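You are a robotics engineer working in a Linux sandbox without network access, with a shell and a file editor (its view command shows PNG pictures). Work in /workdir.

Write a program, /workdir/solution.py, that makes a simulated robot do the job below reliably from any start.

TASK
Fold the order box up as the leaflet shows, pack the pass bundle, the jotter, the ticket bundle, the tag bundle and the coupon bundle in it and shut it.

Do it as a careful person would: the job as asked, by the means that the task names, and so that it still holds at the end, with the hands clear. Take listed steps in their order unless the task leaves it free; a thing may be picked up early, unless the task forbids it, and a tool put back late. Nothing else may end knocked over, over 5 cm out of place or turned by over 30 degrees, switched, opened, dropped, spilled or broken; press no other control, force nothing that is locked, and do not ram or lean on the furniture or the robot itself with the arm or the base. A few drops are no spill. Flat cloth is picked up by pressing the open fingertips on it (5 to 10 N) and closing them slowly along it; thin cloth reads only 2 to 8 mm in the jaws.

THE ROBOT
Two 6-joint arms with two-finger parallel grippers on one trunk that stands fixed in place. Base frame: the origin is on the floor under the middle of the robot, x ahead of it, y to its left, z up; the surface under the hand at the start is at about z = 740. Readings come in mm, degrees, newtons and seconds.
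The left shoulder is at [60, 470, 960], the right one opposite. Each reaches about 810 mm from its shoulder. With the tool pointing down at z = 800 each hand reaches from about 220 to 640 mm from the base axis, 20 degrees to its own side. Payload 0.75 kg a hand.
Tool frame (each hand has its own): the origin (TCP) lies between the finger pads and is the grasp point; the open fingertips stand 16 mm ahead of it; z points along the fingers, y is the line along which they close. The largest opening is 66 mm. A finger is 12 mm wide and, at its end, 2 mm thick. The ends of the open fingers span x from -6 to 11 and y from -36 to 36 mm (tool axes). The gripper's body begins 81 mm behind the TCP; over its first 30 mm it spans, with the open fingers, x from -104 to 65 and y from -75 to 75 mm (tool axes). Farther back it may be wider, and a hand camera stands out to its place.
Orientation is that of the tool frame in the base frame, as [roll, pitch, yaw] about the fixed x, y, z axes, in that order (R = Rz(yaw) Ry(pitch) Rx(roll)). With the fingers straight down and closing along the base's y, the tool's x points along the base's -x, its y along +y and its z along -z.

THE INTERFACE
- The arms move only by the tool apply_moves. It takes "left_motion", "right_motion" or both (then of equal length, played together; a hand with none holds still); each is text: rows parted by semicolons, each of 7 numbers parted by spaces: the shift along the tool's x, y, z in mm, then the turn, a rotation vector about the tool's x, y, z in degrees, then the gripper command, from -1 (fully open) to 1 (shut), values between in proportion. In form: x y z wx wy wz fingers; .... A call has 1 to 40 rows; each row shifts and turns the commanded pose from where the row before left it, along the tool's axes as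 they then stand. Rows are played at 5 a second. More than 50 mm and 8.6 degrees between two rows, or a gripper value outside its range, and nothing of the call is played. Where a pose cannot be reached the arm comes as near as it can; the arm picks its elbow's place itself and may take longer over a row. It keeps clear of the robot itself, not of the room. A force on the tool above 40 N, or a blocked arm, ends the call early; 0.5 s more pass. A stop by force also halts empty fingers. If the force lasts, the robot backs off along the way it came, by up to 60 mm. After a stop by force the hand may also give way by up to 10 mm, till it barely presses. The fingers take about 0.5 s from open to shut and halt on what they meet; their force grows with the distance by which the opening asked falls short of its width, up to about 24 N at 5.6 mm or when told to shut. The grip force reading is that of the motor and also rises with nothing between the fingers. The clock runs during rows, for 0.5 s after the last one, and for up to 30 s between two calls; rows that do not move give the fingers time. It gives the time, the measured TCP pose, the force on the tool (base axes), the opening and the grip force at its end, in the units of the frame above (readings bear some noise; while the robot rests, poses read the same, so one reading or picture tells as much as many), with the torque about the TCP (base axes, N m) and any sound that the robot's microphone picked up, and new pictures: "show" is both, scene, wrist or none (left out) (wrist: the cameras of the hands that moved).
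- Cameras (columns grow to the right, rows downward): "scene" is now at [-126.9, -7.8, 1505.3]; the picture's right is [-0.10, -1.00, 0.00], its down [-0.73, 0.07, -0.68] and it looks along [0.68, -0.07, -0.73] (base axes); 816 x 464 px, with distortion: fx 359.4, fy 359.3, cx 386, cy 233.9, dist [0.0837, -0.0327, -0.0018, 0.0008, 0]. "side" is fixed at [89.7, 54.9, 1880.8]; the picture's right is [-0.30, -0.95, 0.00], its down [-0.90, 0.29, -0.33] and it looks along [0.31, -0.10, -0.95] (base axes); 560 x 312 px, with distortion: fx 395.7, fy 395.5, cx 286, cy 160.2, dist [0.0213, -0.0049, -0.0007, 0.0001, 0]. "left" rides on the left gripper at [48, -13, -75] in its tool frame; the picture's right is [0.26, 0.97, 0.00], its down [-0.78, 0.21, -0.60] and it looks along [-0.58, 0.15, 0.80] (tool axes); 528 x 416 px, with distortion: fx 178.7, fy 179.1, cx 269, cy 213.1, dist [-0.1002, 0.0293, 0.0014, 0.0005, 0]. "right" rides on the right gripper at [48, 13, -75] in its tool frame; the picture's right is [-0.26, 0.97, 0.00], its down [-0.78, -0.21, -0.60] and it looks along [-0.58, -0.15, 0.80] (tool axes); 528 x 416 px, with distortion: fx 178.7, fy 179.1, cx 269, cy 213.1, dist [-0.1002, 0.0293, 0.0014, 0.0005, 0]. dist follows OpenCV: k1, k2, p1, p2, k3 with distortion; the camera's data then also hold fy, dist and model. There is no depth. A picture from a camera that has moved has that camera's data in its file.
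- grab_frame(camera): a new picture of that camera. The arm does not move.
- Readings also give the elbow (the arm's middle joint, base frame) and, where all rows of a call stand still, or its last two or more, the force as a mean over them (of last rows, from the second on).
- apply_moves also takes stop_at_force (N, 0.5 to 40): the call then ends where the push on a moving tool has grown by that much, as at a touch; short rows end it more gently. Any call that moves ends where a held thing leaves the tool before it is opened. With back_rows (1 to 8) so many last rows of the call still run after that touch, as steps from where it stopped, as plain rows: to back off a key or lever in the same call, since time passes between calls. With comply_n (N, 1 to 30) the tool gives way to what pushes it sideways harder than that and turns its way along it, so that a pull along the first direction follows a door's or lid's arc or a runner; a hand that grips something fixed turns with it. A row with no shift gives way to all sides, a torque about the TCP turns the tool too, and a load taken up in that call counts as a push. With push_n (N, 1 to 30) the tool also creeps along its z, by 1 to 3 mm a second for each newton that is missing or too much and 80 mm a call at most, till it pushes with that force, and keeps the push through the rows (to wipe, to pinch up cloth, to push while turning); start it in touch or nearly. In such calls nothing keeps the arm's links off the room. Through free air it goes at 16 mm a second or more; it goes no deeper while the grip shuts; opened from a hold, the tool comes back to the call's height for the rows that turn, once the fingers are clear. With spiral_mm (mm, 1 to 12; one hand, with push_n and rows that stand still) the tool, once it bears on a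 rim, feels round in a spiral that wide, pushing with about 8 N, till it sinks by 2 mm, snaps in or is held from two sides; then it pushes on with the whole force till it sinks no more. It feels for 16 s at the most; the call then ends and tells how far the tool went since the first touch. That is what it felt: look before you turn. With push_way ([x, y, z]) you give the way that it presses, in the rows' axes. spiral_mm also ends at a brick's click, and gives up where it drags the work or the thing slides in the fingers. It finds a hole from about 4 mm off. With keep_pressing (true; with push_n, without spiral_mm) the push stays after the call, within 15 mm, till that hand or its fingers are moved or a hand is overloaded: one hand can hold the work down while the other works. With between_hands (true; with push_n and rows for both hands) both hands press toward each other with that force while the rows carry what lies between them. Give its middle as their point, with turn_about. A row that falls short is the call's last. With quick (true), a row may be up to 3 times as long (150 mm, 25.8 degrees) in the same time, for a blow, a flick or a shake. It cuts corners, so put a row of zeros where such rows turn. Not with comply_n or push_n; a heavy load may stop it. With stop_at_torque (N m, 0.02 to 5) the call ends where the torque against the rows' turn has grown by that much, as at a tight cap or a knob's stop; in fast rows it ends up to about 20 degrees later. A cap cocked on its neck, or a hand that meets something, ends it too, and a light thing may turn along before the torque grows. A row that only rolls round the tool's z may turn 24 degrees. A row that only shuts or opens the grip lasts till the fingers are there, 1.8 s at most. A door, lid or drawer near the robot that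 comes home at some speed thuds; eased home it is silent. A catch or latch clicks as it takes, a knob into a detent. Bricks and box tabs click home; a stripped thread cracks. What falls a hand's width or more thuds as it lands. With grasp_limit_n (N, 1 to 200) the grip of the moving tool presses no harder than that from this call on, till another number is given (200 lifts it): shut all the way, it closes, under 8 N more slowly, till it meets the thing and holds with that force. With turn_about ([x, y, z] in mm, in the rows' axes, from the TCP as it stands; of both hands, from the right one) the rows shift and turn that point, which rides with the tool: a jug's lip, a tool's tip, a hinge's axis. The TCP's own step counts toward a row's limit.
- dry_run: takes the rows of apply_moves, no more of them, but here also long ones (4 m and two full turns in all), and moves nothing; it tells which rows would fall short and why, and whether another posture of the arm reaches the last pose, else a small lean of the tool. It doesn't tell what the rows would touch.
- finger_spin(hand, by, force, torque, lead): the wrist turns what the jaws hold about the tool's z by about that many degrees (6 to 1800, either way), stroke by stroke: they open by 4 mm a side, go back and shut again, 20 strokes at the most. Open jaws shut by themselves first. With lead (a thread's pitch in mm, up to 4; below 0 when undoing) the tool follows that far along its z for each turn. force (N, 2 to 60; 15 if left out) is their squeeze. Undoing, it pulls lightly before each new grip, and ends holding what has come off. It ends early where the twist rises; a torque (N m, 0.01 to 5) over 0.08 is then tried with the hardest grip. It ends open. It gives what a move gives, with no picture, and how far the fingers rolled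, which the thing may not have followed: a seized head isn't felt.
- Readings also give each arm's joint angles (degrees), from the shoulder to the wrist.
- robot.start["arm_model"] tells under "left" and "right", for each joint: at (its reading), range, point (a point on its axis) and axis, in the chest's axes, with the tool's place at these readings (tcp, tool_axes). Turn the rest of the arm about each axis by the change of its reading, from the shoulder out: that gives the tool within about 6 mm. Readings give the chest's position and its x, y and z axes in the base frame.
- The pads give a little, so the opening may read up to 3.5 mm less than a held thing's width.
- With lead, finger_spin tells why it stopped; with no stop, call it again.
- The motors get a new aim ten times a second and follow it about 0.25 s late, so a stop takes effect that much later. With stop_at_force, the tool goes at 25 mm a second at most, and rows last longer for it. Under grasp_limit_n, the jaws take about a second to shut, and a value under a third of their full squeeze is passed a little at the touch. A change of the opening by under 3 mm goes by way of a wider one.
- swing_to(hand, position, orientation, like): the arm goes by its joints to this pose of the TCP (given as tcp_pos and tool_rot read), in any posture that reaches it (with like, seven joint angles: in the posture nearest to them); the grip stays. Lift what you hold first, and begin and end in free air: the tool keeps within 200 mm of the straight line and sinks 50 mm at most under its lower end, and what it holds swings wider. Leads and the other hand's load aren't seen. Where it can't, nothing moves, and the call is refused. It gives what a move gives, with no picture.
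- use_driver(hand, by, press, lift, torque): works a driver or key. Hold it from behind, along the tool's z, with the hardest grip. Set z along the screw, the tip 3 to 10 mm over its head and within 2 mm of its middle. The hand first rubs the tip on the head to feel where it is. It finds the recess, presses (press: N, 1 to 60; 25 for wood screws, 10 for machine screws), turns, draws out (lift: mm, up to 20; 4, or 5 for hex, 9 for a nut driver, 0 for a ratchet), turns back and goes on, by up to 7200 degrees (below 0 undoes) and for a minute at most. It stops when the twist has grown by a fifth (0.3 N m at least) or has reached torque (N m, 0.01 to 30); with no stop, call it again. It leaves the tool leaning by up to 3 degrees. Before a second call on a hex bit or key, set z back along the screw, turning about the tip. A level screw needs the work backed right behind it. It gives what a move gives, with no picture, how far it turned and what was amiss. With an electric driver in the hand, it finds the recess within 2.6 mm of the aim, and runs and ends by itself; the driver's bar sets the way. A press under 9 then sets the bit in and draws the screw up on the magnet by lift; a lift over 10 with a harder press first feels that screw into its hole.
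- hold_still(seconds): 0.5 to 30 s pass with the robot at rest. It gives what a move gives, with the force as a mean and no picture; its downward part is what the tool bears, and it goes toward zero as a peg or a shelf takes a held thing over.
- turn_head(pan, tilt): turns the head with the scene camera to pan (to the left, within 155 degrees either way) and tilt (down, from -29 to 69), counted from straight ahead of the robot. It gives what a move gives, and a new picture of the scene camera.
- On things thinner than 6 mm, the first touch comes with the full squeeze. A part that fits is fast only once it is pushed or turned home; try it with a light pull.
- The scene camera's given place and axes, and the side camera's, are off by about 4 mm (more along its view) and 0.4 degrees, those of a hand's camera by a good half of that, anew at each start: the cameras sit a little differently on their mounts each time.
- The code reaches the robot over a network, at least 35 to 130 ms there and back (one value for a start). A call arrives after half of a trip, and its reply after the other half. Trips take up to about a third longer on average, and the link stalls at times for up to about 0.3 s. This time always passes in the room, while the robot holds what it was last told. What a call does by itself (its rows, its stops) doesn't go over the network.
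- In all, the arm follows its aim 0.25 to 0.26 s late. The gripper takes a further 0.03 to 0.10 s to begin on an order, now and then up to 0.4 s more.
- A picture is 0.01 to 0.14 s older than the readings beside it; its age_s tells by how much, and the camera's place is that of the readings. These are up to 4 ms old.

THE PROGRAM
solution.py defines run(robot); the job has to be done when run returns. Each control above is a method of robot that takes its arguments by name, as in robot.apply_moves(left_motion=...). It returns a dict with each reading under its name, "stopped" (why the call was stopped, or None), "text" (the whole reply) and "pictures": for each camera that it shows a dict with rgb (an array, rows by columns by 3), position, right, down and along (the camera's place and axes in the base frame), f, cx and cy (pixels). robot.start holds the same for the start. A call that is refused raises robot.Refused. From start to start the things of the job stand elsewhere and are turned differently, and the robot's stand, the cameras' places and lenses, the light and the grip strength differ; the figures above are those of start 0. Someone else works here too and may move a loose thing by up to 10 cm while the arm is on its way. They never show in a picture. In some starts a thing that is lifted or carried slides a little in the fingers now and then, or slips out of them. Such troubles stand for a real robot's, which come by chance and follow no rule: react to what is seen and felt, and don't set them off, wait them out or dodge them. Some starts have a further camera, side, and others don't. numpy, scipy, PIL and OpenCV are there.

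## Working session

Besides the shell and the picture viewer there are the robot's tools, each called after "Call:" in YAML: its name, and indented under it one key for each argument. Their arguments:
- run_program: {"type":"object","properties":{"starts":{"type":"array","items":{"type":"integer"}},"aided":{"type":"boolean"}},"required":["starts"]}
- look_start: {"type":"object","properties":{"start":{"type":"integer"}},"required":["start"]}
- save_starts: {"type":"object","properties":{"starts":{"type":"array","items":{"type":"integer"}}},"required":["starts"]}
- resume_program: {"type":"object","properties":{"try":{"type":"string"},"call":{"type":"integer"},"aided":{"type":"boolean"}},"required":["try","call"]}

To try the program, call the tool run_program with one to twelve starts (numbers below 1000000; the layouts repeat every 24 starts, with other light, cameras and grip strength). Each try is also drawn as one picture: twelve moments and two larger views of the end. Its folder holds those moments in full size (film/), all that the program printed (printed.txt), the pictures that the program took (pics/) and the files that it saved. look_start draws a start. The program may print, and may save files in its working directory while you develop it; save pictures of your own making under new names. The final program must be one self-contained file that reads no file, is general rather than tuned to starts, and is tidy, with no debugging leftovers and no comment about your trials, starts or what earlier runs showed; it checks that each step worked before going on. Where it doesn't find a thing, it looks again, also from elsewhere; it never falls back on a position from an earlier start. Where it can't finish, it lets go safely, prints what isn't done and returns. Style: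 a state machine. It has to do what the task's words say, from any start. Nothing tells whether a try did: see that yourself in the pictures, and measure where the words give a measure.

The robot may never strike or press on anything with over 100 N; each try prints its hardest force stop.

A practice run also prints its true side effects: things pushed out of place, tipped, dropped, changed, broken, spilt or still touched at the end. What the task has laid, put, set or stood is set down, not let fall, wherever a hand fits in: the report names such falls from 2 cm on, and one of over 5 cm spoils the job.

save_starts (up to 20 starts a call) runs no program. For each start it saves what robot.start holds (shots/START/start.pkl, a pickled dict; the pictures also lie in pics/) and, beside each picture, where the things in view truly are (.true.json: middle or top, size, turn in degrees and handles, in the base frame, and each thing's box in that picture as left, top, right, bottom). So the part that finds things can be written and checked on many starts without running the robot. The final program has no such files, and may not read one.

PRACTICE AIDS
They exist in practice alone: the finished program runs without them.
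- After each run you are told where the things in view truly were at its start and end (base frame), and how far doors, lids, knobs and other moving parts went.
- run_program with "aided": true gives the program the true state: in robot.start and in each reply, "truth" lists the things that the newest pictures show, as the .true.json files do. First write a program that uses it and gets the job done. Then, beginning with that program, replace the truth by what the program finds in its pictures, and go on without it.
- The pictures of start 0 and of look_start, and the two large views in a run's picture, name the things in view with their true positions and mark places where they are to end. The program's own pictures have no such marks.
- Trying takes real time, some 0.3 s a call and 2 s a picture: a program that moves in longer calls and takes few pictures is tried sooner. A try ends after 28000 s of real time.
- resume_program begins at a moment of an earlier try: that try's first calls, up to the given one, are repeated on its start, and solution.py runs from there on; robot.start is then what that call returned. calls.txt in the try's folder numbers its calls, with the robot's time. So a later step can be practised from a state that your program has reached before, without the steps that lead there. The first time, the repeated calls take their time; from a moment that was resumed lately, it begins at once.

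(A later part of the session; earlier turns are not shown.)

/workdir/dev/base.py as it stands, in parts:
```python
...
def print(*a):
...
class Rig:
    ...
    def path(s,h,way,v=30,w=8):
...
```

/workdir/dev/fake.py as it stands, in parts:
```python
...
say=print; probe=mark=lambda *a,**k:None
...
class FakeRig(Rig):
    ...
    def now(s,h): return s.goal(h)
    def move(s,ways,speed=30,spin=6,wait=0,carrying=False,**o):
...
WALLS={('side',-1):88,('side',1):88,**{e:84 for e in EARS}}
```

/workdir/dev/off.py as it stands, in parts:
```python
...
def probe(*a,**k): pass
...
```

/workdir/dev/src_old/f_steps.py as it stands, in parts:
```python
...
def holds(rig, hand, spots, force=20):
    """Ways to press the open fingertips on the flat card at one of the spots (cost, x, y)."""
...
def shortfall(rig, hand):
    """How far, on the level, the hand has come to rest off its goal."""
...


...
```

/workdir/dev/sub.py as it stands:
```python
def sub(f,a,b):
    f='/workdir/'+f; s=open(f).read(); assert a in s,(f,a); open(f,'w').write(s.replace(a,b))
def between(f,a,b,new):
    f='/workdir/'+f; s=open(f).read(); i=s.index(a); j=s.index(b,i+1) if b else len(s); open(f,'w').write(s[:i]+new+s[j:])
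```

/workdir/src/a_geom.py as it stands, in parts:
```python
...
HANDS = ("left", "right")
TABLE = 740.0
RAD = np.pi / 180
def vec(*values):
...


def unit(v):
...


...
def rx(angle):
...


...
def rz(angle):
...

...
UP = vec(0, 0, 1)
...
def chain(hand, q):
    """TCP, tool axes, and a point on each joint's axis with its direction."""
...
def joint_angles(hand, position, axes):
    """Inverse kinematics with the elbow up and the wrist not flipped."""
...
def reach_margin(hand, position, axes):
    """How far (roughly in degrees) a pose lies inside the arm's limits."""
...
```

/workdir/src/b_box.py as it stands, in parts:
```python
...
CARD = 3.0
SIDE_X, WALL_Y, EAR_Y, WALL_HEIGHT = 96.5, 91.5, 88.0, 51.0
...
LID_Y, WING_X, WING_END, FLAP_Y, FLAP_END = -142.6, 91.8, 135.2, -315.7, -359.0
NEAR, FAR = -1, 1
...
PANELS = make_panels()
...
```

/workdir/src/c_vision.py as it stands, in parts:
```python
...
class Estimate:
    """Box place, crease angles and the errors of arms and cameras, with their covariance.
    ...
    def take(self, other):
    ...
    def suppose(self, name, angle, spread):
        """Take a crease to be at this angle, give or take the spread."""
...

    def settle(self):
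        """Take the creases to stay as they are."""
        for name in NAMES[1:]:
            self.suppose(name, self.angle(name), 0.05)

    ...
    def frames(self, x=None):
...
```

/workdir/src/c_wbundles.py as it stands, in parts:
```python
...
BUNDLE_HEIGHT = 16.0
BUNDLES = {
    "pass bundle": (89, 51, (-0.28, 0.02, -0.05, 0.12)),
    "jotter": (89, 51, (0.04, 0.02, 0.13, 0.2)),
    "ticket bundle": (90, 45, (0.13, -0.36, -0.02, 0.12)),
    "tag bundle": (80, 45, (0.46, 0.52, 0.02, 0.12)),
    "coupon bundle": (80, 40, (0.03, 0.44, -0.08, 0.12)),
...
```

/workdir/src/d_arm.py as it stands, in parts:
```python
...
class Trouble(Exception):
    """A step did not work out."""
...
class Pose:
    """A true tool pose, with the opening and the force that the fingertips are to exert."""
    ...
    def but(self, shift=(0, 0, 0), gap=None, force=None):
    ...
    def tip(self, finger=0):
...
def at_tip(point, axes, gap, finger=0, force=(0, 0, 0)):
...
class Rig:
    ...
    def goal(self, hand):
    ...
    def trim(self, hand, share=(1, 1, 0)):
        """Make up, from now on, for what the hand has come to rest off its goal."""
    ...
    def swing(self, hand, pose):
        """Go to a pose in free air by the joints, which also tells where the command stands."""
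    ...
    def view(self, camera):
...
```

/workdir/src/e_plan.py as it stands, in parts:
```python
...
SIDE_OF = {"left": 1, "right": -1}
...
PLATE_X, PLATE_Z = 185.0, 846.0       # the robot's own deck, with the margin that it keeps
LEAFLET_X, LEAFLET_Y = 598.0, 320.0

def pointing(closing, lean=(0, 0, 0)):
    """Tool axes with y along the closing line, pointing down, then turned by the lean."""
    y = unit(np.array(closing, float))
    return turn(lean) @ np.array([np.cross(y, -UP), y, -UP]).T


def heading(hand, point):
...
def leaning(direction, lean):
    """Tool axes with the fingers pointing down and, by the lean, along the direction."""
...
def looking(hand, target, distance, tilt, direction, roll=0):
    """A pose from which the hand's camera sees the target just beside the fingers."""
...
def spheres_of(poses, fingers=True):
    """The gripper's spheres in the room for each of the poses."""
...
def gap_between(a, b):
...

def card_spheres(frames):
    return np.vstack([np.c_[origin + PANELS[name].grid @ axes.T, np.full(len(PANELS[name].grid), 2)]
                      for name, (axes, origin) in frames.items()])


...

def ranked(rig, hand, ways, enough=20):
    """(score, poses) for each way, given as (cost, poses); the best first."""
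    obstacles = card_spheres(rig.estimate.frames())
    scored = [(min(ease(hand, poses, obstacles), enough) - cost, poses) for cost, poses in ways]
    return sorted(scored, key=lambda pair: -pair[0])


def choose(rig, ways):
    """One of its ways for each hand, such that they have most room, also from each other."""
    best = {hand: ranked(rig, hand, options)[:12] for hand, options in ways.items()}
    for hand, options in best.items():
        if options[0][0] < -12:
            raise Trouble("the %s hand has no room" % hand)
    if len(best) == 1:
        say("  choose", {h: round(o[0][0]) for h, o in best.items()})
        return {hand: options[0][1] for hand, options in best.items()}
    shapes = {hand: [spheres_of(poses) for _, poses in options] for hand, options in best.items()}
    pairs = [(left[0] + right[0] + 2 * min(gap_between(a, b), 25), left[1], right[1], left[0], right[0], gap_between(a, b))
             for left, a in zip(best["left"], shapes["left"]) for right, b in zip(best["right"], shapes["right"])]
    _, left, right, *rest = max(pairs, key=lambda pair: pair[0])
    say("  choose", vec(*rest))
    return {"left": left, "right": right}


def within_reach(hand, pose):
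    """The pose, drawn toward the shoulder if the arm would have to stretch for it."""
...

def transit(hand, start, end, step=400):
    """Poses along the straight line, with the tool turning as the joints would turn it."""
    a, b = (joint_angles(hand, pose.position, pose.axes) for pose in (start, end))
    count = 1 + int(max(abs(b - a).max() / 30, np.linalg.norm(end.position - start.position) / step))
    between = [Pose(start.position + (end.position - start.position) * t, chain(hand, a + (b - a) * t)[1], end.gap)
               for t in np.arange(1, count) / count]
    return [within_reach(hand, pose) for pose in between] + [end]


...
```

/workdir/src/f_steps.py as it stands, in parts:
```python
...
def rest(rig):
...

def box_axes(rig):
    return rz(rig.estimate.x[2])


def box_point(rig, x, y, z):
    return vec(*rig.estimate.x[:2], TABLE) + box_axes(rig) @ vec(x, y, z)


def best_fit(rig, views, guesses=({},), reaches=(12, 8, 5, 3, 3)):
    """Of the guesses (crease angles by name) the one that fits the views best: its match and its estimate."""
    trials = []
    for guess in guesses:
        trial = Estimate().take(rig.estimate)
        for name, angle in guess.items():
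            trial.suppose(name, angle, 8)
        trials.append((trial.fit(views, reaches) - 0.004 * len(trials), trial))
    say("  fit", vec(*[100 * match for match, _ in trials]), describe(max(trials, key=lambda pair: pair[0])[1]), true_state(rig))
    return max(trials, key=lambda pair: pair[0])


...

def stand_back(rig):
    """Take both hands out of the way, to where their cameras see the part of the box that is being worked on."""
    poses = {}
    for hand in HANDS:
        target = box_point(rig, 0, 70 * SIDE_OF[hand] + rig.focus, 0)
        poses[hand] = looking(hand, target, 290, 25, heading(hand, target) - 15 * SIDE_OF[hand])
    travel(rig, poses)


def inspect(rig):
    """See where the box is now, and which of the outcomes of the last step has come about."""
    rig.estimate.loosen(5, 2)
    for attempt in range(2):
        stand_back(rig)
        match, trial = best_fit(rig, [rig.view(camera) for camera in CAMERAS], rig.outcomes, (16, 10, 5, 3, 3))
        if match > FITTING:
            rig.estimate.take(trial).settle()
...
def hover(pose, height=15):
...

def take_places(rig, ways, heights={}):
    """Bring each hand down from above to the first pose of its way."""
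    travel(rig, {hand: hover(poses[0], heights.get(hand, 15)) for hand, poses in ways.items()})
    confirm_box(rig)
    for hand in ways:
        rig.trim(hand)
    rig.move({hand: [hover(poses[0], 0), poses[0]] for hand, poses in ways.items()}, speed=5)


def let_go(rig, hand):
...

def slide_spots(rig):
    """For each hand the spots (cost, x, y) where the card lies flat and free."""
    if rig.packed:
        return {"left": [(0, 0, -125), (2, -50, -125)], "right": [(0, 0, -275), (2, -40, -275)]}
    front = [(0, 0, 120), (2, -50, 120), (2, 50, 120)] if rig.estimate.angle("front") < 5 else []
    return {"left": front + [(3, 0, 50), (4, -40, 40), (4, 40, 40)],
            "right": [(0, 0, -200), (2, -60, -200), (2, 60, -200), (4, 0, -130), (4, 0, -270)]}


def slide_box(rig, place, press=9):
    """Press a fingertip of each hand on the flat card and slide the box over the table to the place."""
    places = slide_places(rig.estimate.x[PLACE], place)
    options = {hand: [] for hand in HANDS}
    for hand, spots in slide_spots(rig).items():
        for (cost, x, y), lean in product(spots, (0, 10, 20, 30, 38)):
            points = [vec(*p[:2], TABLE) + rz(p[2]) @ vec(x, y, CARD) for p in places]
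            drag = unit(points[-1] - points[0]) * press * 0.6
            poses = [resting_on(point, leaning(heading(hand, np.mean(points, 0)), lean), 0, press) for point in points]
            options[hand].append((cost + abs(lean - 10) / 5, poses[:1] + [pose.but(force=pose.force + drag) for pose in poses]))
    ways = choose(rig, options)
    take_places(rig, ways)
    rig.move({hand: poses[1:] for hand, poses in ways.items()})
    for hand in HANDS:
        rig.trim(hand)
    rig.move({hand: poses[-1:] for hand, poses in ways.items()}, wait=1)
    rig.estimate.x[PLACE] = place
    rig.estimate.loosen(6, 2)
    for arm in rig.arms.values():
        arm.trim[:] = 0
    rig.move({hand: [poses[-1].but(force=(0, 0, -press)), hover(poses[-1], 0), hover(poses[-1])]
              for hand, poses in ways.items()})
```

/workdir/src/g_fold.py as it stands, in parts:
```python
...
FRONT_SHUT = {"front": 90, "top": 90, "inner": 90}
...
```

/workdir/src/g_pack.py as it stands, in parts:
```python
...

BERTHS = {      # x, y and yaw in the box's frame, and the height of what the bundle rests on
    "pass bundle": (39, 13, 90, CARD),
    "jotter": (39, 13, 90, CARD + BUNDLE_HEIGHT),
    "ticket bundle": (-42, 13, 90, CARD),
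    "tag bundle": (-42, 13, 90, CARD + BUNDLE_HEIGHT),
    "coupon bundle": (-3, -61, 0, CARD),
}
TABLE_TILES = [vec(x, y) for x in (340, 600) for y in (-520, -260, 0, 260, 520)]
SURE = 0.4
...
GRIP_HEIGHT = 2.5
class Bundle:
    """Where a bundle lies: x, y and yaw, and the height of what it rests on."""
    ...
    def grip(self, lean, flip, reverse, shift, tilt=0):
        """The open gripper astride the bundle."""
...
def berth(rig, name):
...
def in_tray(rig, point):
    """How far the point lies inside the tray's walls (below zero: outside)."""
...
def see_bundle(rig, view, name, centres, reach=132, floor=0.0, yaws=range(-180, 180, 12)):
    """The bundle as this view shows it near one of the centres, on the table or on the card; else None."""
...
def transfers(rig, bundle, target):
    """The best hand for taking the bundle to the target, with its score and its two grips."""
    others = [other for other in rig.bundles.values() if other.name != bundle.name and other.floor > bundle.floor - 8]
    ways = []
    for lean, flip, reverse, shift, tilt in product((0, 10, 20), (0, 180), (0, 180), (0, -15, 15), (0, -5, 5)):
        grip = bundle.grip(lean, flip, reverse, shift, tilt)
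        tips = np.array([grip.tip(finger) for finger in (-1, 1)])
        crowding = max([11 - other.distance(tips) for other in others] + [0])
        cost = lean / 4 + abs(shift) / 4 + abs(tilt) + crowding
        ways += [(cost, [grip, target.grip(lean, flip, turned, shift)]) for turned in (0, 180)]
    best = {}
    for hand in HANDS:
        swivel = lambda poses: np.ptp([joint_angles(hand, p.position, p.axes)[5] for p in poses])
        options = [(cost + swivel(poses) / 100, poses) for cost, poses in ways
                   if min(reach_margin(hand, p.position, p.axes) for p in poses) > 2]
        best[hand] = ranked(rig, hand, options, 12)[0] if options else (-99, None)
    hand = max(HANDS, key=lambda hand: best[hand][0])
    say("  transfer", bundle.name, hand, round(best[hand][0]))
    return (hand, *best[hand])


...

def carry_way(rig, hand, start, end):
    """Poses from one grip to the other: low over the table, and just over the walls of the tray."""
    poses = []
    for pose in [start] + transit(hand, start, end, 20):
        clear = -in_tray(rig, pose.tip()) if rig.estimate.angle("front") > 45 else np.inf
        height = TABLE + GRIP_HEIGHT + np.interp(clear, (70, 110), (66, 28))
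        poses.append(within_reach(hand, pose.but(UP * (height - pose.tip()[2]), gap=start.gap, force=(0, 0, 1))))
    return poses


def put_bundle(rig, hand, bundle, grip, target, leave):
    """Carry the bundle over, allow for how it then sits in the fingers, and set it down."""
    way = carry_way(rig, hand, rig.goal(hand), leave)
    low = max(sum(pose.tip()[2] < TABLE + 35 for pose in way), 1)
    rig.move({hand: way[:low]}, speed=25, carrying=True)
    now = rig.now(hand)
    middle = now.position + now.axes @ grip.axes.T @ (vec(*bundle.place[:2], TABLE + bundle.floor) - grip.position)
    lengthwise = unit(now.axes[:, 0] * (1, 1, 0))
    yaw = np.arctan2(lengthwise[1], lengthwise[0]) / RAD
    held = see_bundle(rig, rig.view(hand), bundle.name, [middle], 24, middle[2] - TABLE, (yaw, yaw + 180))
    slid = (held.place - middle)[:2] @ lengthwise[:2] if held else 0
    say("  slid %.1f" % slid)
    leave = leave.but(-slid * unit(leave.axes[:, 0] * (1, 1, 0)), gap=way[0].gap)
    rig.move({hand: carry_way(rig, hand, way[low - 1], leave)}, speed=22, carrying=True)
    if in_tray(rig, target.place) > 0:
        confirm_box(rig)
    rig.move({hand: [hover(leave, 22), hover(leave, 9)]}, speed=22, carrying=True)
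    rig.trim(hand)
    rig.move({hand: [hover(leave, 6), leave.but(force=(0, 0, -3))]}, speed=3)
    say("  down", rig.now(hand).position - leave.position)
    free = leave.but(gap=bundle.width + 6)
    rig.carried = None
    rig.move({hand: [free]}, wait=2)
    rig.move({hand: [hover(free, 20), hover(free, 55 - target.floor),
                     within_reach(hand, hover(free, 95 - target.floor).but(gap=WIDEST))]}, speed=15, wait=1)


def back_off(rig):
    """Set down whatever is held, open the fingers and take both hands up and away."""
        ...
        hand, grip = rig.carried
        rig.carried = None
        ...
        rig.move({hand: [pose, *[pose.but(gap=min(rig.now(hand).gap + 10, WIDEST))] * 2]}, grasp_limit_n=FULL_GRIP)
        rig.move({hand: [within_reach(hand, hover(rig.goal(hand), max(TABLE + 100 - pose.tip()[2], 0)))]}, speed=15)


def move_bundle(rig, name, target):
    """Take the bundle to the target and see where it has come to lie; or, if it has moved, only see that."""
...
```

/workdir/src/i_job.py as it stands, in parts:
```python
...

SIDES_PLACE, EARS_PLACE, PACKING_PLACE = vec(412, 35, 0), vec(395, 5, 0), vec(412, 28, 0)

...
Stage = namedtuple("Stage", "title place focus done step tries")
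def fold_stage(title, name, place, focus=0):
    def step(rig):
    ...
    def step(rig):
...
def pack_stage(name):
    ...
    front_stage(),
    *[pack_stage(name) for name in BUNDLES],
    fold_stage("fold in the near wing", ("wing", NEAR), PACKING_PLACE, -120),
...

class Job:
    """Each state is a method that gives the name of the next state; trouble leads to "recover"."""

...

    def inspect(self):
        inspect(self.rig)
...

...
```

View /workdir/pics/m.png

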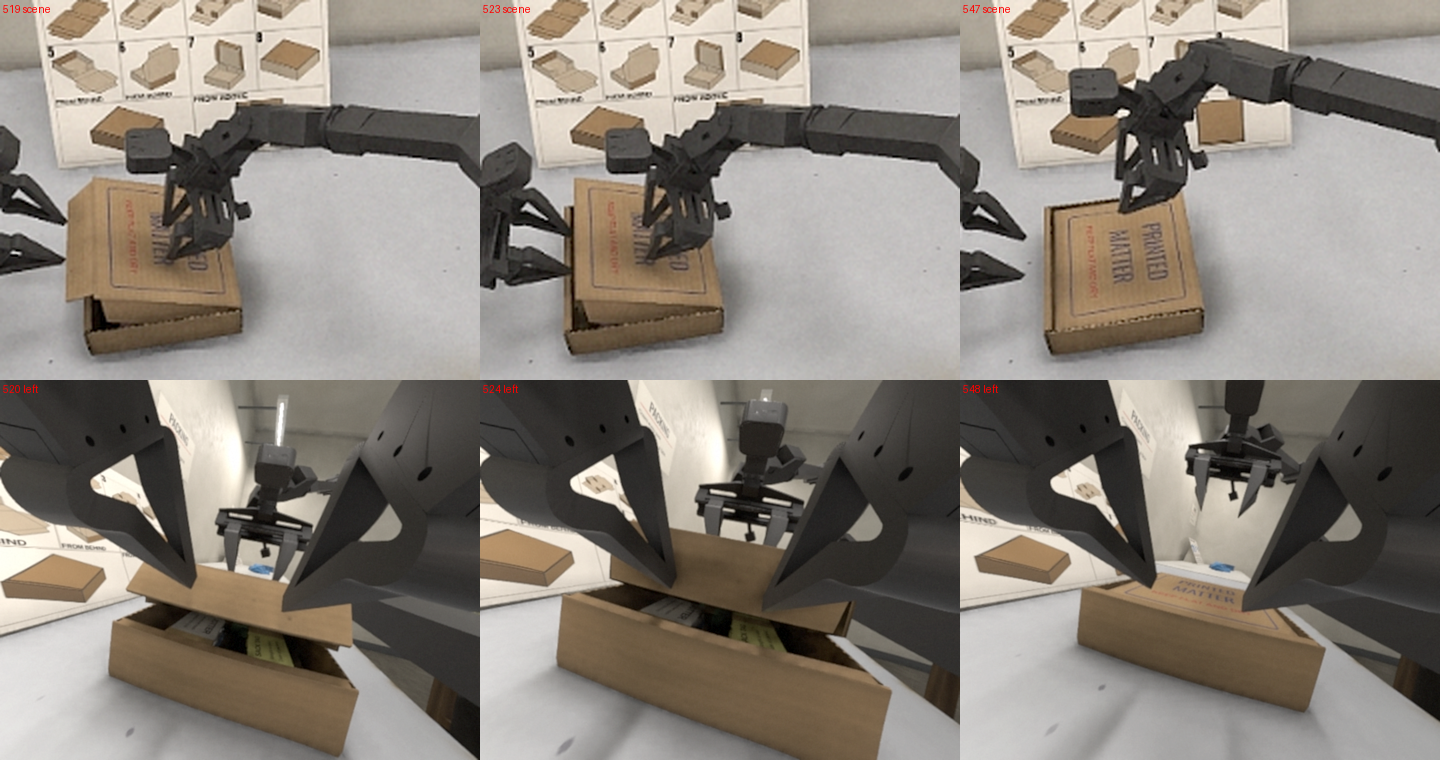

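```bash
cd /workdir; cp -r src dev/src_055; cat dev/fake.py dev/t14.py; cat > src/h_lid.py <<'EOF'


# --------------------------------------------------------- shutting the lid
# A step of the fingertips behind the lid: the back wall's angle, the lid's angle, the distance
# from the lid's hinge, and the forces into the lid and along it.

RAISING = [(45, 0, 160, 0, 0), (70, 0, 140, 1, 0), (88, 0, 90, 1, 0), (90, 18, 85, 3, 1)]
SHUTTING = [(75, 0, 125, 1, 0), (90, 0, 85, 3, 0), (90, 15, 85, 3, 1), (90, 30, 80, 2, 1.5), (90, 45, 80, 2, 1.5),
            (90, 58, 80, 2, 1.5)]
SHUT = {"back": 88, "lid": 92, "flap": 88}


def lid_point(rig, back, lid, x, along, depth):
    """A point of the lid at these crease angles: so far from its hinge and so far off its inner face."""
    hinge = vec(x, -WALL_Y, CARD / 2) + rx(-back) @ vec(0, LID_Y + WALL_Y, 0)
    return box_point(rig, *(hinge + rx(-back - lid) @ vec(0, -along, depth)))


def tray_holds(rig):
    """Ways for the left hand to hold the empty tray down, clear of the lid that comes up."""
    lid = lid_spheres(rig.estimate.supposing({"back": 80, "lid": 42}))
    ways = [(cost, [at_tip(pose.tip(), pose.axes @ rz(roll), 30, 0, pose.force)])
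            for cost, (pose, _) in holds(rig, "left", [(0, 0, 25), (2, 0, 35)]) for roll in (0, 180, 45, -45)]
    return [(cost + max(30 - gap_between(spheres_of(poses), lid), 0), poses) for cost, poses in ways]


def lid_lifts(rig, top=62):
    """Ways to take the near wing between the fingers and swing lid and back wall up by it."""
    box, back, lid = box_axes(rig), rig.estimate.angle("back"), rig.estimate.angle("lid")

    def way(flip, first, last):
        def pose(angle, gap, pull=0):
            axes = box @ rx(-np.interp(angle, (0, top), (first, last))) @ pointing((flip, 0, 0))
            point = lid_point(rig, angle, lid, 1.5 - WING_X, 110, 28)
            return Pose(point - axes @ vec(3, 0, 8), axes, gap, box @ rx(-angle) @ vec(0, -pull, 0))
        return [pose(back, 40), pose(back, 0), *[pose(angle, 0, 2) for angle in np.linspace(back, top, 10)],
                pose(50, 0), pose(40, 0), pose(31, 0), pose(31, 30)]

    return [((top - last + first) / 3, way(flip, first, last))
            for flip in (1, -1) for first in (-25, -35) for last in (10, 20, 30)]


def lift_lid(rig):
    """Bend the back wall up far enough to get the fingertips under the lid."""
    ways = choose(rig, {"right": lid_lifts(rig), "left": tray_holds(rig)})
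    poses = ways["right"]
    take_places(rig, ways, {"right": 45, "left": 25})
    rig.outcomes = [{"back": back, "lid": lid} for back, lid in ((20, 8), (5, 15), (0, 0))]
    rig.move({"right": poses[1:2]}, wait=2)
    if rig.reply["right_finger_gap"] < 0.8:
        raise Trouble("the fingers missed the wing")
    rig.move({"right": poses[2:-4]}, speed=10, wait=20)
    probe(rig, ("scene",), "lid lifted")
    rig.move({"right": poses[-4:-1]}, speed=10)
    rig.move({"right": [poses[-1], poses[-1], withdrawn(poses[-1], 60)]}, speed=15)
    let_go(rig, "left")


def lid_pushes(rig, steps):
    """Ways to come in behind the lid and follow its outer face with the fingertips through the steps still to go."""
    box, back, lid = box_axes(rig), rig.estimate.angle("back"), rig.estimate.angle("lid")
    steps = [step for step in steps[:-1] if step[0] + step[1] > back + lid] + steps[-1:]

    def way(swivel, last):
        def pose(back, lid, along, push=0, drag=0):
            axes = box @ leaning(90 - swivel * max(lid, 0) / 90, np.interp(back + lid, (105, 165), (55, last)))
            force = box @ rx(-back - lid) @ vec(0, -drag, push)
            return at_tip(lid_point(rig, back, lid, 0, along, -CARD / 2 - 4), axes, 50, 0, force)
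        behind = pose(back, lid - 14, steps[0][2] + 5)
        return [withdrawn(behind, 30), behind] + [pose(*step) for step in steps]

    return [(abs(last - 30) / 10 + swivel / 20, way(swivel, last)) for swivel in (0, 15, 30) for last in (20, 30, 40)]


def push_back_up(rig):
    """Push the back wall upright against the ears and hold it there till its crease has set."""
    ways = choose(rig, {"right": lid_pushes(rig, RAISING), "left": tray_holds(rig)})
    poses = ways["right"]
    take_places(rig, ways, {"right": 0, "left": 25})
    rig.outcomes = [{"back": back, "lid": lid} for back, lid in ((46, 18), (46, 0), (20, 20))]
    rig.move({"right": poses[1:]}, speed=9)
    probe(rig, ("scene",), "lid pushed")
    upright = at_tip(lid_point(rig, 90, 0, 0, 12, -CARD / 2 - 3), poses[-1].axes, 50, 0, box_axes(rig) @ vec(0, 5, 0))
    rig.move({"right": [upright]}, speed=7, wait=10)
    probe(rig, ("scene",), "back upright")
    rig.move({"right": [upright.but(box_axes(rig) @ vec(0, -190, 40), force=(0, 0, 0))]}, speed=10)
    let_go(rig, "left")


def shut_lid(rig, tuck_at=70):
    """Push the lid over while the left hand braces the tray, tuck the flap in behind the front wall and push on."""
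    box, flap = box_axes(rig), rig.estimate.angle("flap")
    steps = SHUTTING + [(90, tuck_at, 80, 2, 1.5), (90, 81, 80, 3, 1.5), (90, 90, 80, 5, 2)]
    *over, entered, home = choose(rig, {"right": lid_pushes(rig, steps)})["right"]

    def before(y, z):
        return at_tip(box_point(rig, 0, y, z), box @ leaning(-90, 50), 56)

    def on_flap(lid, angle, along, push):
        axes = box @ rx(-90 - lid - angle)
        point = lid_point(rig, 90, lid, 0, LID_Y - FLAP_Y, 0) + axes @ vec(0, -along, -4)
        return at_tip(point, before(0, 0).axes, 56, 0, axes @ vec(0, 0, push))

    take_places(rig, {"right": over, "left": [before(WALL_Y + 20, 40)]}, {"right": 0})
    rig.outcomes = [SHUT, *[dict(zip(SHUT, angles)) for angles in ((88, 80, 92), (83, 60, flap), (83, 60, 0), (50, 50, flap))]]
    rig.move({"left": [before(WALL_Y + 6, 40)]}, speed=5)
    rig.move({"right": over[1:]}, speed=6)
    probe(rig, ("scene",), "lid over")
    start = min(flap - 20, 45)
    rig.move({"left": [before(125, 45), before(135, 110), on_flap(tuck_at, start, 33, 0)]}, speed=10)
    rig.move({"left": [on_flap(tuck_at, angle, 33, max(angle - flap, 0) / 10) for angle in np.linspace(start, 104, 6)]}, speed=4)
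    probe(rig, ("scene",), "tucked")
    rig.move({"left": [on_flap(81, 98, 17, 5)], "right": [entered]}, speed=3)
    probe(rig, ("scene",), "entered")
    rig.move({"left": [before(115, 75)]}, speed=8)
    rig.move({"right": [home]}, speed=3, wait=2)
    say("  home", rig.shortfall("right") @ box, rig.reply["right_wrist_force"])
    probe(rig, ("scene",), "home")
    rig.move({"right": [hover(home, 0), hover(home, 90)]}, speed=8)
EOF
python3 - <<'EOF'
import sys; sys.path.insert(0,'dev')
from sub import *
# estimate helper
sub('src/c_vision.py','''    def settle(self):''','''    def supposing(self, angles):
        """A copy in which the creases have about these angles."""
        trial = Estimate().take(self)
        for name, angle in angles.items():
            trial.suppose(name, angle, 8)
        return trial

    def settle(self):''')
sub('src/f_steps.py','''        trial = Estimate().take(rig.estimate)
        for name, angle in guess.items():
            trial.suppose(name, angle, 8)
''','''        trial = rig.estimate.supposing(guess)
''')
# move box_axes/box_point ahead
between('src/f_steps.py','def box_axes','def best_fit','')
sub('src/e_plan.py','def pointing(','''def box_axes(rig):
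    return rz(rig.estimate.x[2])


def box_point(rig, x, y, z):
    return vec(*rig.estimate.x[:2], TABLE) + box_axes(rig) @ vec(x, y, z)


def lid_slope(rig):
    return rig.estimate.angle("back") + rig.estimate.angle("lid")


def pointing(''')
between('src/e_plan.py','def card_spheres','def ranked','''def forearm_spheres(hand, poses):
    spheres = []
    for pose in poses:
        elbow, wrist = chain(hand, joint_angles(hand, pose.position, pose.axes))[2][2:4]
        spheres += [(*(wrist + (elbow - wrist) * t), 40) for t in (0, 0.15, 0.3, 0.45)]
    return np.array(spheres)


def card_spheres(frames):
    return np.vstack([np.c_[origin + PANELS[name].grid @ axes.T, np.full(len(PANELS[name].grid), 2)]
                      for name, (axes, origin) in frames.items()])


def lid_spheres(estimate):
    return card_spheres({name: frame for name, frame in estimate.frames().items() if "lid" in (name, PANELS[name].parent)})


def ease(hand, poses, obstacles, fingers=False):
    """The least room (in mm, reach counted alike) that the gripper's body and the forearm have along the poses."""
    x, y, z, radius = spheres_of(poses, fingers=False).T
    deck = np.hypot(np.maximum(x - PLATE_X, 0), np.maximum(z - PLATE_Z, 0)) - radius
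    leaflet = np.maximum((LEAFLET_X + 0.55 * (z - TABLE) - x) * 0.87, abs(y) - LEAFLET_Y) - radius
    card = gap_between(np.vstack([spheres_of(poses, fingers), forearm_spheres(hand, poses)]), obstacles)
    reach = min(reach_margin(hand, pose.position, pose.axes) for pose in poses)
    return min(deck.min(), leaflet.min(), (z - TABLE - radius).min(), card, 3 * reach - 9)


''')
between('src/e_plan.py','def transit',None,'''def transit(hand, start, end, corners=(), step=400):
    """Poses along straight lines by way of the corners (x, y), with the tool turning as the joints would turn it."""
    a, b = (joint_angles(hand, pose.position, pose.axes) for pose in (start, end))
    points = np.array([start.position[:2], *corners, end.position[:2]])
    lengths = np.r_[0, np.cumsum(np.linalg.norm(np.diff(points, axis=0), axis=1) + 1e-3)]
    count = 1 + int(max(abs(b - a).max() / 30, lengths[-1] / step))
    poses = []
    for t in np.union1d(np.arange(1, count) / count, lengths[1:-1] / lengths[-1]):
        x, y = (np.interp(t * lengths[-1], lengths, column) for column in points.T)
        z = start.position[2] + (end.position[2] - start.position[2]) * t
        poses.append(within_reach(hand, Pose((x, y, z), chain(hand, a + (b - a) * t)[1], end.gap)))
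    return poses + [end]


def detours(rig, start, end):
    """Costs and corners of the ways round the near side of the raised lid."""
    ends = [((pose.position - box_point(rig, 0, 0, 0)) @ box_axes(rig))[:2] for pose in (start, end)]
    (x, y), (_, front) = sorted(ends, key=lambda point: point[1])
    for aside, behind in product((-178, -200, -225), (-300, -390)):
        corners = [(x, min(y, behind)), (aside, min(y, behind)), (aside, min(front, 30))]
        for skipped in range(3):
            points = [box_point(rig, *corner, 0)[:2] for corner in corners[skipped:]]
            yield 6 - skipped - (aside + behind) / 50 - 9, points[::1 if ends[0][1] < ends[1][1] else -1]


def way_across(rig, hand, start, end, step, shaped=lambda poses: poses):
    """Poses from the start to the end: straight, or round the lid where that stands in the way."""
    best = shaped(transit(hand, start, end, (), step))
    if lid_slope(rig) > 8:
        lid = lid_spheres(rig.estimate)
        enough = min(ease(hand, shaped([start, end]), lid, True), 25)
        score = min(ease(hand, best, lid, True), enough)
        for cost, corners in sorted(detours(rig, start, end), key=lambda pair: pair[0]):
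            if score < enough - cost:
                poses = shaped(transit(hand, start, end, corners, step))
                score, best = max((score, best), (min(ease(hand, poses, lid, True), enough) - cost, poses), key=lambda pair: pair[0])
        say("  across", hand, round(enough), round(score), len(best))
    return best


def travel(rig, targets, height=130):
    """Take the hands up, across and down to the targets, the fingertips at least so high on the way."""
    def above(hand, pose):
        return within_reach(hand, pose.but(UP * max(TABLE + height - pose.tip()[2], 0), force=(0, 0, 0)))
    ways = {}
    for hand, target in targets.items():
        start = above(hand, rig.goal(hand))
        rig.arms[hand].trim[:] = 0
        if rig.arms[hand].adrift:
            rig.move({hand: [start]})
            rig.swing(hand, start)
        ways[hand] = [start, *way_across(rig, hand, start, above(hand, target), 39), target]
    rig.move(ways, speed=40, spin=8)
''')
sub('src/f_steps.py','def take_places','''def withdrawn(pose, distance):
    return pose.but(-pose.axes[:, 2] * distance, force=(0, 0, 0))


def take_places''')
between('src/f_steps.py','def stand_back','def inspect','''def stand_back(rig):
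    """Take both hands out of the way, to where their cameras see the part of the box that is being worked on."""
    lids = np.vstack([lid_spheres(rig.estimate.supposing(outcome)) for outcome in [{}, *rig.outcomes]])
    poses = {}
    for hand in HANDS:
        target = box_point(rig, 0, 70 * SIDE_OF[hand] + rig.focus, 0)
        options = []
        for distance, tilt, swivel in product((290, 340, 390), (25, 40), (15, -10, -35)):
            pose = looking(hand, target, distance, tilt, heading(hand, target) - swivel * SIDE_OF[hand])
            cost = distance / 25 + tilt / 5 - swivel / 15
            options.append((min(ease(hand, [pose], lids, True), 35) - cost, pose))
        poses[hand] = max(options, key=lambda pair: pair[0])[1]
    travel(rig, poses)


''')
# packing
between('src/g_pack.py','BERTHS = {','TABLE_TILES','''BERTHS = {      # x, y and yaw in the box's frame, and the height of what the bundle rests on
    "pass bundle": (39, 22, 90, CARD),
    "jotter": (39, 22, 90, CARD + BUNDLE_HEIGHT),
    "ticket bundle": (-42, 22, 90, CARD),
    "tag bundle": (-42, 22, 90, CARD + BUNDLE_HEIGHT),
    "coupon bundle": (-3, -53, 0, CARD),
}
''')
between('src/g_pack.py','def carry_way','def put_bundle','''def carry_way(rig, hand, start, end):
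    """Poses from one grip to the other: low over the table, and just over the walls of the tray."""
    def lifted(pose):
        clear = -in_tray(rig, pose.tip()) if rig.estimate.angle("front") > 45 else np.inf
        height = TABLE + GRIP_HEIGHT + np.interp(clear, (60, 78), (66, 30))
        return within_reach(hand, pose.but(UP * (height - pose.tip()[2]), gap=start.gap, force=(0, 0, 1)))
    return [lifted(start)] + way_across(rig, hand, start, end, 18, lambda poses: [lifted(pose) for pose in poses])


''')
sub('src/g_pack.py','''    low = max(sum(pose.tip()[2] < TABLE + 35 for pose in way), 1)
''','''    low = max(next((k for k, pose in enumerate(way) if pose.tip()[2] > TABLE + 45), len(way)), 1)
''')
sub('src/g_pack.py','''    middle = now.position + now.axes @ grip.axes.T @ (vec(*bundle.place[:2], TABLE + bundle.floor) - grip.position)
    lengthwise = unit(now.axes[:, 0] * (1, 1, 0))
    yaw = np.arctan2(lengthwise[1], lengthwise[0]) / RAD
    held = see_bundle(rig, rig.view(hand), bundle.name, [middle], 24, middle[2] - TABLE, (yaw, yaw + 180))
''','''    turned = now.axes @ grip.axes.T
    middle = now.position + turned @ (vec(*bundle.place[:2], TABLE + bundle.floor) - grip.position)
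    lengthwise = unit(now.axes[:, 0] * (1, 1, 0))
    yaw = bundle.place[2] + np.arctan2(turned[1, 0], turned[0, 0]) / RAD
    held = see_bundle(rig, rig.view(hand), bundle.name, [middle], 24, middle[2] - TABLE, [yaw])
''')
sub('src/g_pack.py','''    rig.move({hand: [hover(leave, 22), hover(leave, 9)]}, speed=22, carrying=True)
    rig.trim(hand)
    rig.move({hand: [hover(leave, 6), leave.but(force=(0, 0, -3))]}, speed=3)
''','''    rig.move({hand: [hover(leave, 22)]}, speed=22, carrying=True)
    rig.trim(hand, (0.6, 0.6, 0))
    rig.move({hand: [hover(leave, 14), hover(leave, 7)]}, speed=8, carrying=True)
    rig.move({hand: [leave.but(force=(0, 0, -3))]}, speed=3)
''')
sub('src/g_pack.py','''        ways += [(cost, [grip, target.grip(lean, flip, turned, shift)]) for turned in (0, 180)]
''','''        for leave in (target.grip(lean, flip, turned, shift) for turned in (0, 180)):
            ways.append((cost, [grip, leave, hover(leave, 66 - target.floor)]))
''')
sub('src/g_pack.py','''        rig.move({hand: [within_reach(hand, hover(rig.goal(hand), max(TABLE + 100 - pose.tip()[2], 0)))]}, speed=15)
''','''        rig.move({hand: [within_reach(hand, withdrawn(rig.goal(hand), np.clip(TABLE + 100 - pose.tip()[2], 40, 100)))]}, speed=15)
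''')
between('src/f_steps.py','def slide_spots','def slide_box','''def slide_spots(rig):
    """For each hand the spots (cost, x, y, z) where the card is firm and free."""
    if lid_slope(rig) > 8 or rig.packed:
        return {"left": [(0, 0, WALL_Y - 3, WALL_HEIGHT + CARD)], "right": [(0, -60, -52, CARD)]}
    front = [(0, 0, 120), (2, -50, 120), (2, 50, 120)] if rig.estimate.angle("front") < 5 else []
    spots = {"left": front + [(3, 0, 50), (4, -40, 40), (4, 40, 40)],
             "right": [(0, 0, -200), (2, -40, -200), (2, 40, -200), (4, 0, -130), (4, 0, -270)]}
    return {hand: [(*spot, CARD) for spot in spots[hand]] for hand in HANDS}


''')
sub('src/f_steps.py','for (cost, x, y), lean in product(spots, (0, 10, 20, 30, 38)):','for (cost, *spot), lean in product(spots, (0, 10, 20, 30, 38)):')
sub('src/f_steps.py','rz(p[2]) @ vec(x, y, CARD) for p in places','rz(p[2]) @ spot for p in places')
# stages
sub('src/i_job.py','SIDES_PLACE, EARS_PLACE, PACKING_PLACE = vec(412, 35, 0), vec(395, 5, 0), vec(412, 28, 0)','SIDES_PLACE, EARS_PLACE, WINGS_PLACE, PACKING_PLACE = vec(412, 35, 0), vec(395, 5, 0), vec(412, 28, 0), vec(425, -5, 10)')
between('src/i_job.py','    *[pack_stage(name) for name in BUNDLES],','class Job','''    fold_stage("crease the near wing", ("wing", NEAR), WINGS_PLACE, -120),
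    fold_stage("crease the far wing", ("wing", FAR), WINGS_PLACE, -120),
    fold_stage("crease the lid's flap", "flap", WINGS_PLACE, -120),
    Stage("raise the back wall", PACKING_PLACE, -60, lambda rig: rig.estimate.angle("back") > 36,
          lambda rig: (push_back_up if lid_slope(rig) > 18 else lift_lid)(rig), 6),
    *[pack_stage(name) for name in BUNDLES],
    Stage("shut the lid", PACKING_PLACE, 0, lambda rig: lid_slope(rig) > 175, shut_lid, 4),
]


''')
EOF
```

```text
import glob,sys,pickle
exec(''.join(open(f).read() for f in sorted(glob.glob('/workdir/src/[a-y]_*.py'))))
np.set_printoptions(precision=1,suppress=True,linewidth=200)
say=print; probe=mark=lambda *a,**k:None
confirm_box=lambda rig:None
class FakeRig(Rig):
    def __init__(s,place,angles):
        class R: start={}; Refused=KeyError
        super().__init__(R); s.estimate.x[PLACE]=place
        for n,a in angles.items(): s.estimate.x[slot(n)]=a
        for h in HANDS: s.arms[h].restart(rest_pose(h)); s.arms[h].adrift=False
        s.reply={h+k:v for h in HANDS for k,v in (('_finger_gap',3),('_grip_force',0),('_wrist_force',0))}; s.worst=99; s.near=999
    def now(s,h): return s.goal(h)
    def move(s,ways,speed=30,spin=6,wait=0,carrying=False,**o):
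        routes={h:s.arms[h].route(p,speed,spin) for h,p in ways.items()}
        for h,r in routes.items():
            m=[reach_margin(h,p.position,p.axes) for p in r]; k=int(np.argmin(m))
            if m[k]<3: print('   TIGHT',h,round(m[k],1),r[k].tip(),joint_angles(h,r[k].position,r[k].axes),sys._getframe(1).f_code.co_name)
            s.worst=min(s.worst,m[k])
        for k in range(max(map(len,routes.values()))):
            for h,r in routes.items(): s.arms[h].goal=r[min(k,len(r)-1)]
            s.near=min(s.near,gap_between(*[spheres_of([s.goal(h)]) for h in HANDS]))
WALLS={('side',-1):88,('side',1):88,**{e:84 for e in EARS}}
exec(open('/workdir/dev/fake.py').read())
for d in ((0,0,0),(14,-16,5),(-14,16,-5),(14,16,-5),(-14,-16,5)):
  for fn,a in ((lift_front,dict(top=76)),(lock_front,dict(front=27,top=72)),(lock_front,dict(front=52,top=30,inner=72))):
    g=FakeRig(EARS_PLACE+d,{**WALLS,**a}); stand_back(g); g.near=999; print(d,fn.__name__,a)
    fn(g); stand_back(g); print('  worst %.0f near %.0f'%(g.worst,g.near))
```

```bash
cd /workdir; grep -c way_across src/e_plan.py src/g_pack.py; grep -n "PACKING_PLACE" src/i_job.py | head -3; python3 - <<'EOF'
import sys; sys.path.insert(0,'dev')
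from sub import *
sub('dev/fake.py',"        for k in range(max(map(len,routes.values()))):","""        for h,r in routes.items():
            fn=sys._getframe(1).f_code.co_name
            if lid_slope(s)>8 and fn in('travel','put_bundle','take_bundle'):
                e=ease(h,r,lid_spheres(s.estimate),True); s.room=min(getattr(s,'room',99),e)
                if e<10: print('   ROOM',h,round(e),fn,sys._getframe(2).f_code.co_name)
        for k in range(max(map(len,routes.values()))):""")
EOF
cat > dev/t16.py <<'EOF'
exec(open('/workdir/dev/fake.py').read())
import time
quiet=lambda *a:None
UPW={**WALLS,**FRONT_SHUT,('wing',-1):92,('wing',1):92,'flap':55}
for d in ((0,0,0),(14,-16,5),(-14,16,-5),(14,16,-5),(-14,-16,5)):
  for fn,a in ((lift_lid,{}),(push_back_up,dict(back=17,lid=10)),(shut_lid,dict(back=47,lid=18)),(shut_lid,dict(back=47,lid=0)),(shut_lid,dict(back=83,lid=60))):
    g=FakeRig(PACKING_PLACE+d,{**UPW,**a}); say=quiet; stand_back(g); g.near=999; print(d,fn.__name__,a); say=print if d==(0,0,0) else quiet
    t=time.time(); fn(g); g.estimate=g.estimate.supposing(g.outcomes[0]); stand_back(g); print('  worst %.0f near %.0f cpu %.1f'%(g.worst,g.near,time.time()-t))
EOF
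python3 dev/t16.py 2>&1 | cut -c1-150
```

```text
src/e_plan.py:2
src/g_pack.py:1
3:SIDES_PLACE, EARS_PLACE, WINGS_PLACE, PACKING_PLACE = vec(412, 35, 0), vec(395, 5, 0), vec(412, 28, 0), vec(425, -5, 10)
37:    return Stage("pack the " + name, PACKING_PLACE, 0, done, step, 12)
49:    Stage("raise the back wall", PACKING_PLACE, -60, lambda rig: rig.estimate.angle("back") > 36,
(0, 0, 0) lift_lid {}
  choose [ 10.4  21.  111.7]
  across left 25 25 7
  across right 25 25 5
  worst 23 near 112 cpu 0.2
(0, 0, 0) push_back_up {'back': 17, 'lid': 10}
  choose [10.4 20.  70.7]
  across left 25 25 7
  across right 21 16 15
  across left 25 25 7
  across right 25 19 15
  worst 23 near 71 cpu 0.2
(0, 0, 0) shut_lid {'back': 47, 'lid': 18}
Traceback (most recent call last):
  File "/workdir/dev/t16.py", line 8, in <module>
    t=time.time(); fn(g); g.estimate=g.estimate.supposing(g.outcomes[0]); stand_back(g); print('  worst %.0f near %.0f cpu %.1f'%(g.worst,g.near,time.
                   ~~^^^
  File "<string>", line 1707, in shut_lid
  File "<string>", line 864, in choose
Trouble: the right hand has no room
```

```bash
cd /workdir; python3 - <<'EOF'
import sys; sys.path.insert(0,'dev')
from sub import *
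sub('src/e_plan.py','def ranked(rig, hand, ways, enough=20):','def ranked(estimate, hand, ways, enough=20):')
sub('src/e_plan.py','    obstacles = card_spheres(rig.estimate.frames())\n    scored','    obstacles = card_spheres(estimate.frames())\n    scored')
sub('src/e_plan.py','''def choose(rig, ways):
    """One of its ways for each hand, such that they have most room, also from each other."""
    best = {hand: ranked(rig, hand, options)[:12]''','''def choose(rig, ways, creases={}):
    """One of its ways for each hand, such that they have most room from each other and from the box with these creases."""
    best = {hand: ranked(rig.estimate.supposing(creases), hand, options)[:12]''')
sub('src/g_pack.py','ranked(rig, hand, options, 12)','ranked(rig.estimate, hand, options, 12)')
sub('src/h_lid.py','''"left": tray_holds(rig)})
    poses = ways["right"]
    take_places(rig, ways, {"right": 0''','''"left": tray_holds(rig)}, {"back": 80, "lid": 42})
    poses = ways["right"]
    take_places(rig, ways, {"right": 0''')
sub('src/h_lid.py','{"right": lid_pushes(rig, steps)})','{"right": lid_pushes(rig, steps)}, SHUT)')
EOF
python3 dev/t16.py 2>&1 | cut -c1-150 | grep -v across
```

```text
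(0, 0, 0) lift_lid {}
  choose [ 10.4  21.  111.7]
  worst 23 near 112 cpu 0.2
(0, 0, 0) push_back_up {'back': 17, 'lid': 10}
  choose [10.4 20.  70.7]
  worst 23 near 71 cpu 0.2
(0, 0, 0) shut_lid {'back': 47, 'lid': 18}
  choose {'right': 20}
  home [0. 0. 0.] 0
  worst 24 near 74 cpu 0.1
(0, 0, 0) shut_lid {'back': 47, 'lid': 0}
  choose {'right': 20}
  home [0. 0. 0.] 0
  worst 24 near 74 cpu 0.2
(0, 0, 0) shut_lid {'back': 83, 'lid': 60}
  choose {'right': 20}
  home [0. 0. 0.] 0
  worst 24 near 74 cpu 0.1
(14, -16, 5) lift_lid {}
  worst 19 near 112 cpu 0.2
(14, -16, 5) push_back_up {'back': 17, 'lid': 10}
  worst 19 near 71 cpu 0.2
(14, -16, 5) shut_lid {'back': 47, 'lid': 18}
  worst 21 near 74 cpu 0.1
(14, -16, 5) shut_lid {'back': 47, 'lid': 0}
  worst 21 near 74 cpu 0.2
(14, -16, 5) shut_lid {'back': 83, 'lid': 60}
  worst 21 near 74 cpu 0.1
(-14, 16, -5) lift_lid {}
  worst 24 near 111 cpu 0.2
(-14, 16, -5) push_back_up {'back': 17, 'lid': 10}
  worst 24 near 71 cpu 0.2
(-14, 16, -5) shut_lid {'back': 47, 'lid': 18}
  worst 26 near 74 cpu 0.1
(-14, 16, -5) shut_lid {'back': 47, 'lid': 0}
  worst 26 near 74 cpu 0.1
(-14, 16, -5) shut_lid {'back': 83, 'lid': 60}
  worst 26 near 74 cpu 0.1
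(14, 16, -5) lift_lid {}
  worst 21 near 111 cpu 0.2
(14, 16, -5) push_back_up {'back': 17, 'lid': 10}
  worst 21 near 71 cpu 0.2
(14, 16, -5) shut_lid {'back': 47, 'lid': 18}
  worst 19 near 74 cpu 0.1
(14, 16, -5) shut_lid {'back': 47, 'lid': 0}
  worst 19 near 74 cpu 0.1
(14, 16, -5) shut_lid {'back': 83, 'lid': 60}
  worst 19 near 74 cpu 0.1
(-14, -16, 5) lift_lid {}
  worst 22 near 111 cpu 0.2
(-14, -16, 5) push_back_up {'back': 17, 'lid': 10}
  worst 22 near 71 cpu 0.2
(-14, -16, 5) shut_lid {'back': 47, 'lid': 18}
  worst 20 near 74 cpu 0.1
(-14, -16, 5) shut_lid {'back': 47, 'lid': 0}
  worst 20 near 74 cpu 0.2
(-14, -16, 5) shut_lid {'back': 83, 'lid': 60}
  worst 20 near 74 cpu 0.1
```

```bash
cd /workdir; cat > dev/t17.py <<'EOF'
exec(open('/workdir/dev/fake.py').read())
import time,json
say=lambda *a:None
UPW={**WALLS,**FRONT_SHUT,('wing',-1):92,('wing',1):92,'flap':55}
def see_bundle(rig,view,name,centres,reach=132,floor=0,yaws=None):
    return TRUE if reach==132 else None
FakeRig.view=lambda s,c:None
_now=FakeRig.now
def now(s,h):
    p=s.goal(h)
    return p.but(UP*1.5) if sys._getframe(1).f_code.co_name=='take_bundle' else p
FakeRig.now=now
rng=np.random.default_rng(int(sys.argv[1]))
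for k in range(int(sys.argv[2])):
    name=list(BUNDLES)[k%5]; side=1 if k%5<2 else -1
    d=rng.uniform(-1,1,3)*(8,8,3); a=dict(back=rng.uniform(43,52),lid=rng.uniform(0,25))
    g=FakeRig(PACKING_PLACE+d,{**UPW,**a})
    while True:
        TRUE=Bundle(name,vec(rng.uniform(290,590),rng.uniform(280,480) if side>0 else rng.uniform(-500,-300),rng.uniform(-180,180)))
        if TRUE.distance(card_spheres(g.estimate.supposing(dict(back=0,lid=0,flap=0)).frames()))>25: break
    g.bundles={name:TRUE}
    for h in HANDS: g.reply[h+'_finger_gap']=TRUE.width-1
    t=time.time(); hand,score,grips=transfers(g,TRUE,berth(g,name))
    print(name[:4],TRUE.place.round(),'slope %.0f'%lid_slope(g),hand,'score %.0f lean %.0f'%(score,np.arccos(-grips[0].axes[2,2])/RAD),end=' ')
    move_bundle(g,name,berth(g,name)); rest(g); print('worst %.0f room %.0f cpu %.1f'%(g.worst,g.room,time.time()-t))
EOF
python3 dev/t17.py 1 30 2>&1 | cut -c1-150
```

```text
pass [417. 446. -33.] slope 59 left score 9 lean 10 worst 8 room 14 cpu 0.6
jott [527. 341. -17.] slope 56 left score 9 lean 10    ROOM left 7 travel rest
worst 5 room 7 cpu 0.5
tick [ 373. -468.  169.] slope 64 right score 11 lean 0    ROOM right -10 put_bundle move_bundle
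   ROOM right 4 put_bundle move_bundle
   ROOM right 6 travel rest
worst 5 room -10 cpu 0.9
tag  [ 565. -492.   10.] slope 65 right score 12 lean 0    ROOM right -1 put_bundle move_bundle
   ROOM right 9 travel rest
worst 6 room -1 cpu 1.1
coup [ 314. -329.  130.] slope 65 right score 12 lean 0    ROOM right 0 put_bundle move_bundle
   ROOM right 0 put_bundle move_bundle
worst 13 room -0 cpu 1.2
pass [506. 447. -79.] slope 59 left score 9 lean 10    ROOM left 5 travel rest
worst 5 room 5 cpu 0.5
jott [435. 459. -28.] slope 55 left score 9 lean 10 worst 9 room 18 cpu 0.6
tick [ 521. -458.  119.] slope 72 right score 11 lean 0    ROOM right 1 put_bundle move_bundle
   ROOM right 9 travel rest
worst 6 room 1 cpu 1.1
tag  [ 497. -464.  -37.] slope 54 right score 11 lean 0    ROOM right 4 put_bundle move_bundle
   ROOM right 9 put_bundle move_bundle
   ROOM right 2 travel rest
worst 5 room 2 cpu 1.0
coup [ 533. -432.   16.] slope 60 right score 12 lean 0    ROOM right -6 put_bundle move_bundle
worst 14 room -6 cpu 1.0
pass [367. 433.  71.] slope 47 left score 9 lean 10 worst 9 room 18 cpu 0.6
jott [466. 448.  82.] slope 60 left score 9 lean 10 worst 7 room 13 cpu 0.5
tick [ 375. -437.  -67.] slope 49 right score 11 lean 0    ROOM right 1 put_bundle move_bundle
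   ROOM right 4 travel rest
worst 5 room 1 cpu 1.0
tag  [ 440. -485.   -4.] slope 69 right score 10 lean 0    ROOM right 8 put_bundle move_bundle
   ROOM right 5 travel rest
worst 5 room 5 cpu 0.7
coup [ 579. -420.  -74.] slope 57 right score 12 lean 0    ROOM right 2 put_bundle move_bundle
worst 13 room 2 cpu 1.1
pass [360. 448. -40.] slope 55 left score 9 lean 10    ROOM left 5 travel rest
worst 5 room 5 cpu 0.5
jott [ 409.  468. -108.] slope 55 left score 9 lean 10    ROOM left 8 travel rest
worst 6 room 8 cpu 0.6
tick [ 562. -497.  -71.] slope 58 right score 9 lean 10    ROOM right 4 put_bundle move_bundle
worst 11 room 4 cpu 1.0
tag  [ 298. -411.  -46.] slope 69 right score 11 lean 0    ROOM right 10 put_bundle move_bundle
   ROOM right 5 travel rest
worst 5 room 5 cpu 0.7
coup [ 525. -450. -153.] slope 58 right score 11 lean 0    ROOM right -2 put_bundle move_bundle
worst 13 room -2 cpu 1.1
pass [300. 317.  63.] slope 63 left score 9 lean 10    ROOM left 8 travel rest
worst 6 room 8 cpu 0.5
jott [333. 423. -81.] slope 57 left score 9 lean 10    ROOM left 9 travel rest
worst 6 room 9 cpu 0.5
tick [ 572. -495. -137.] slope 58 right score 12 lean 0    ROOM right 4 put_bundle move_bundle
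   ROOM right 9 put_bundle move_bundle
worst 7 room 4 cpu 1.1
tag  [ 376. -480.   87.] slope 52 right score 12 lean 0    ROOM right 1 put_bundle move_bundle
worst 6 room 1 cpu 1.0
coup [ 337. -423. -173.] slope 64 right score 12 lean 0    ROOM right 2 put_bundle move_bundle
   ROOM right 4 put_bundle move_bundle
worst 11 room 2 cpu 1.1
pass [385. 284. 117.] slope 69 left score 9 lean 10 worst 7 room 12 cpu 0.6
jott [330. 357. -58.] slope 58 left score 9 lean 10 worst 8 room 14 cpu 0.5
tick [ 325. -477.  -12.] slope 67 right score 11 lean 0    ROOM right 9 put_bundle move_bundle
   ROOM right 5 travel rest
worst 5 room 5 cpu 0.7
tag  [ 498. -467. -171.] slope 63 right score 12 lean 0    ROOM right -7 put_bundle move_bundle
   ROOM right 9 put_bundle move_bundle
   ROOM right 5 travel rest
worst 5 room -7 cpu 0.9
coup [ 517. -487. -120.] slope 60 right score 11 lean 0    ROOM right 10 put_bundle move_bundle
   ROOM right 9 put_bundle move_bundle
worst 10 room 9 cpu 1.1
```

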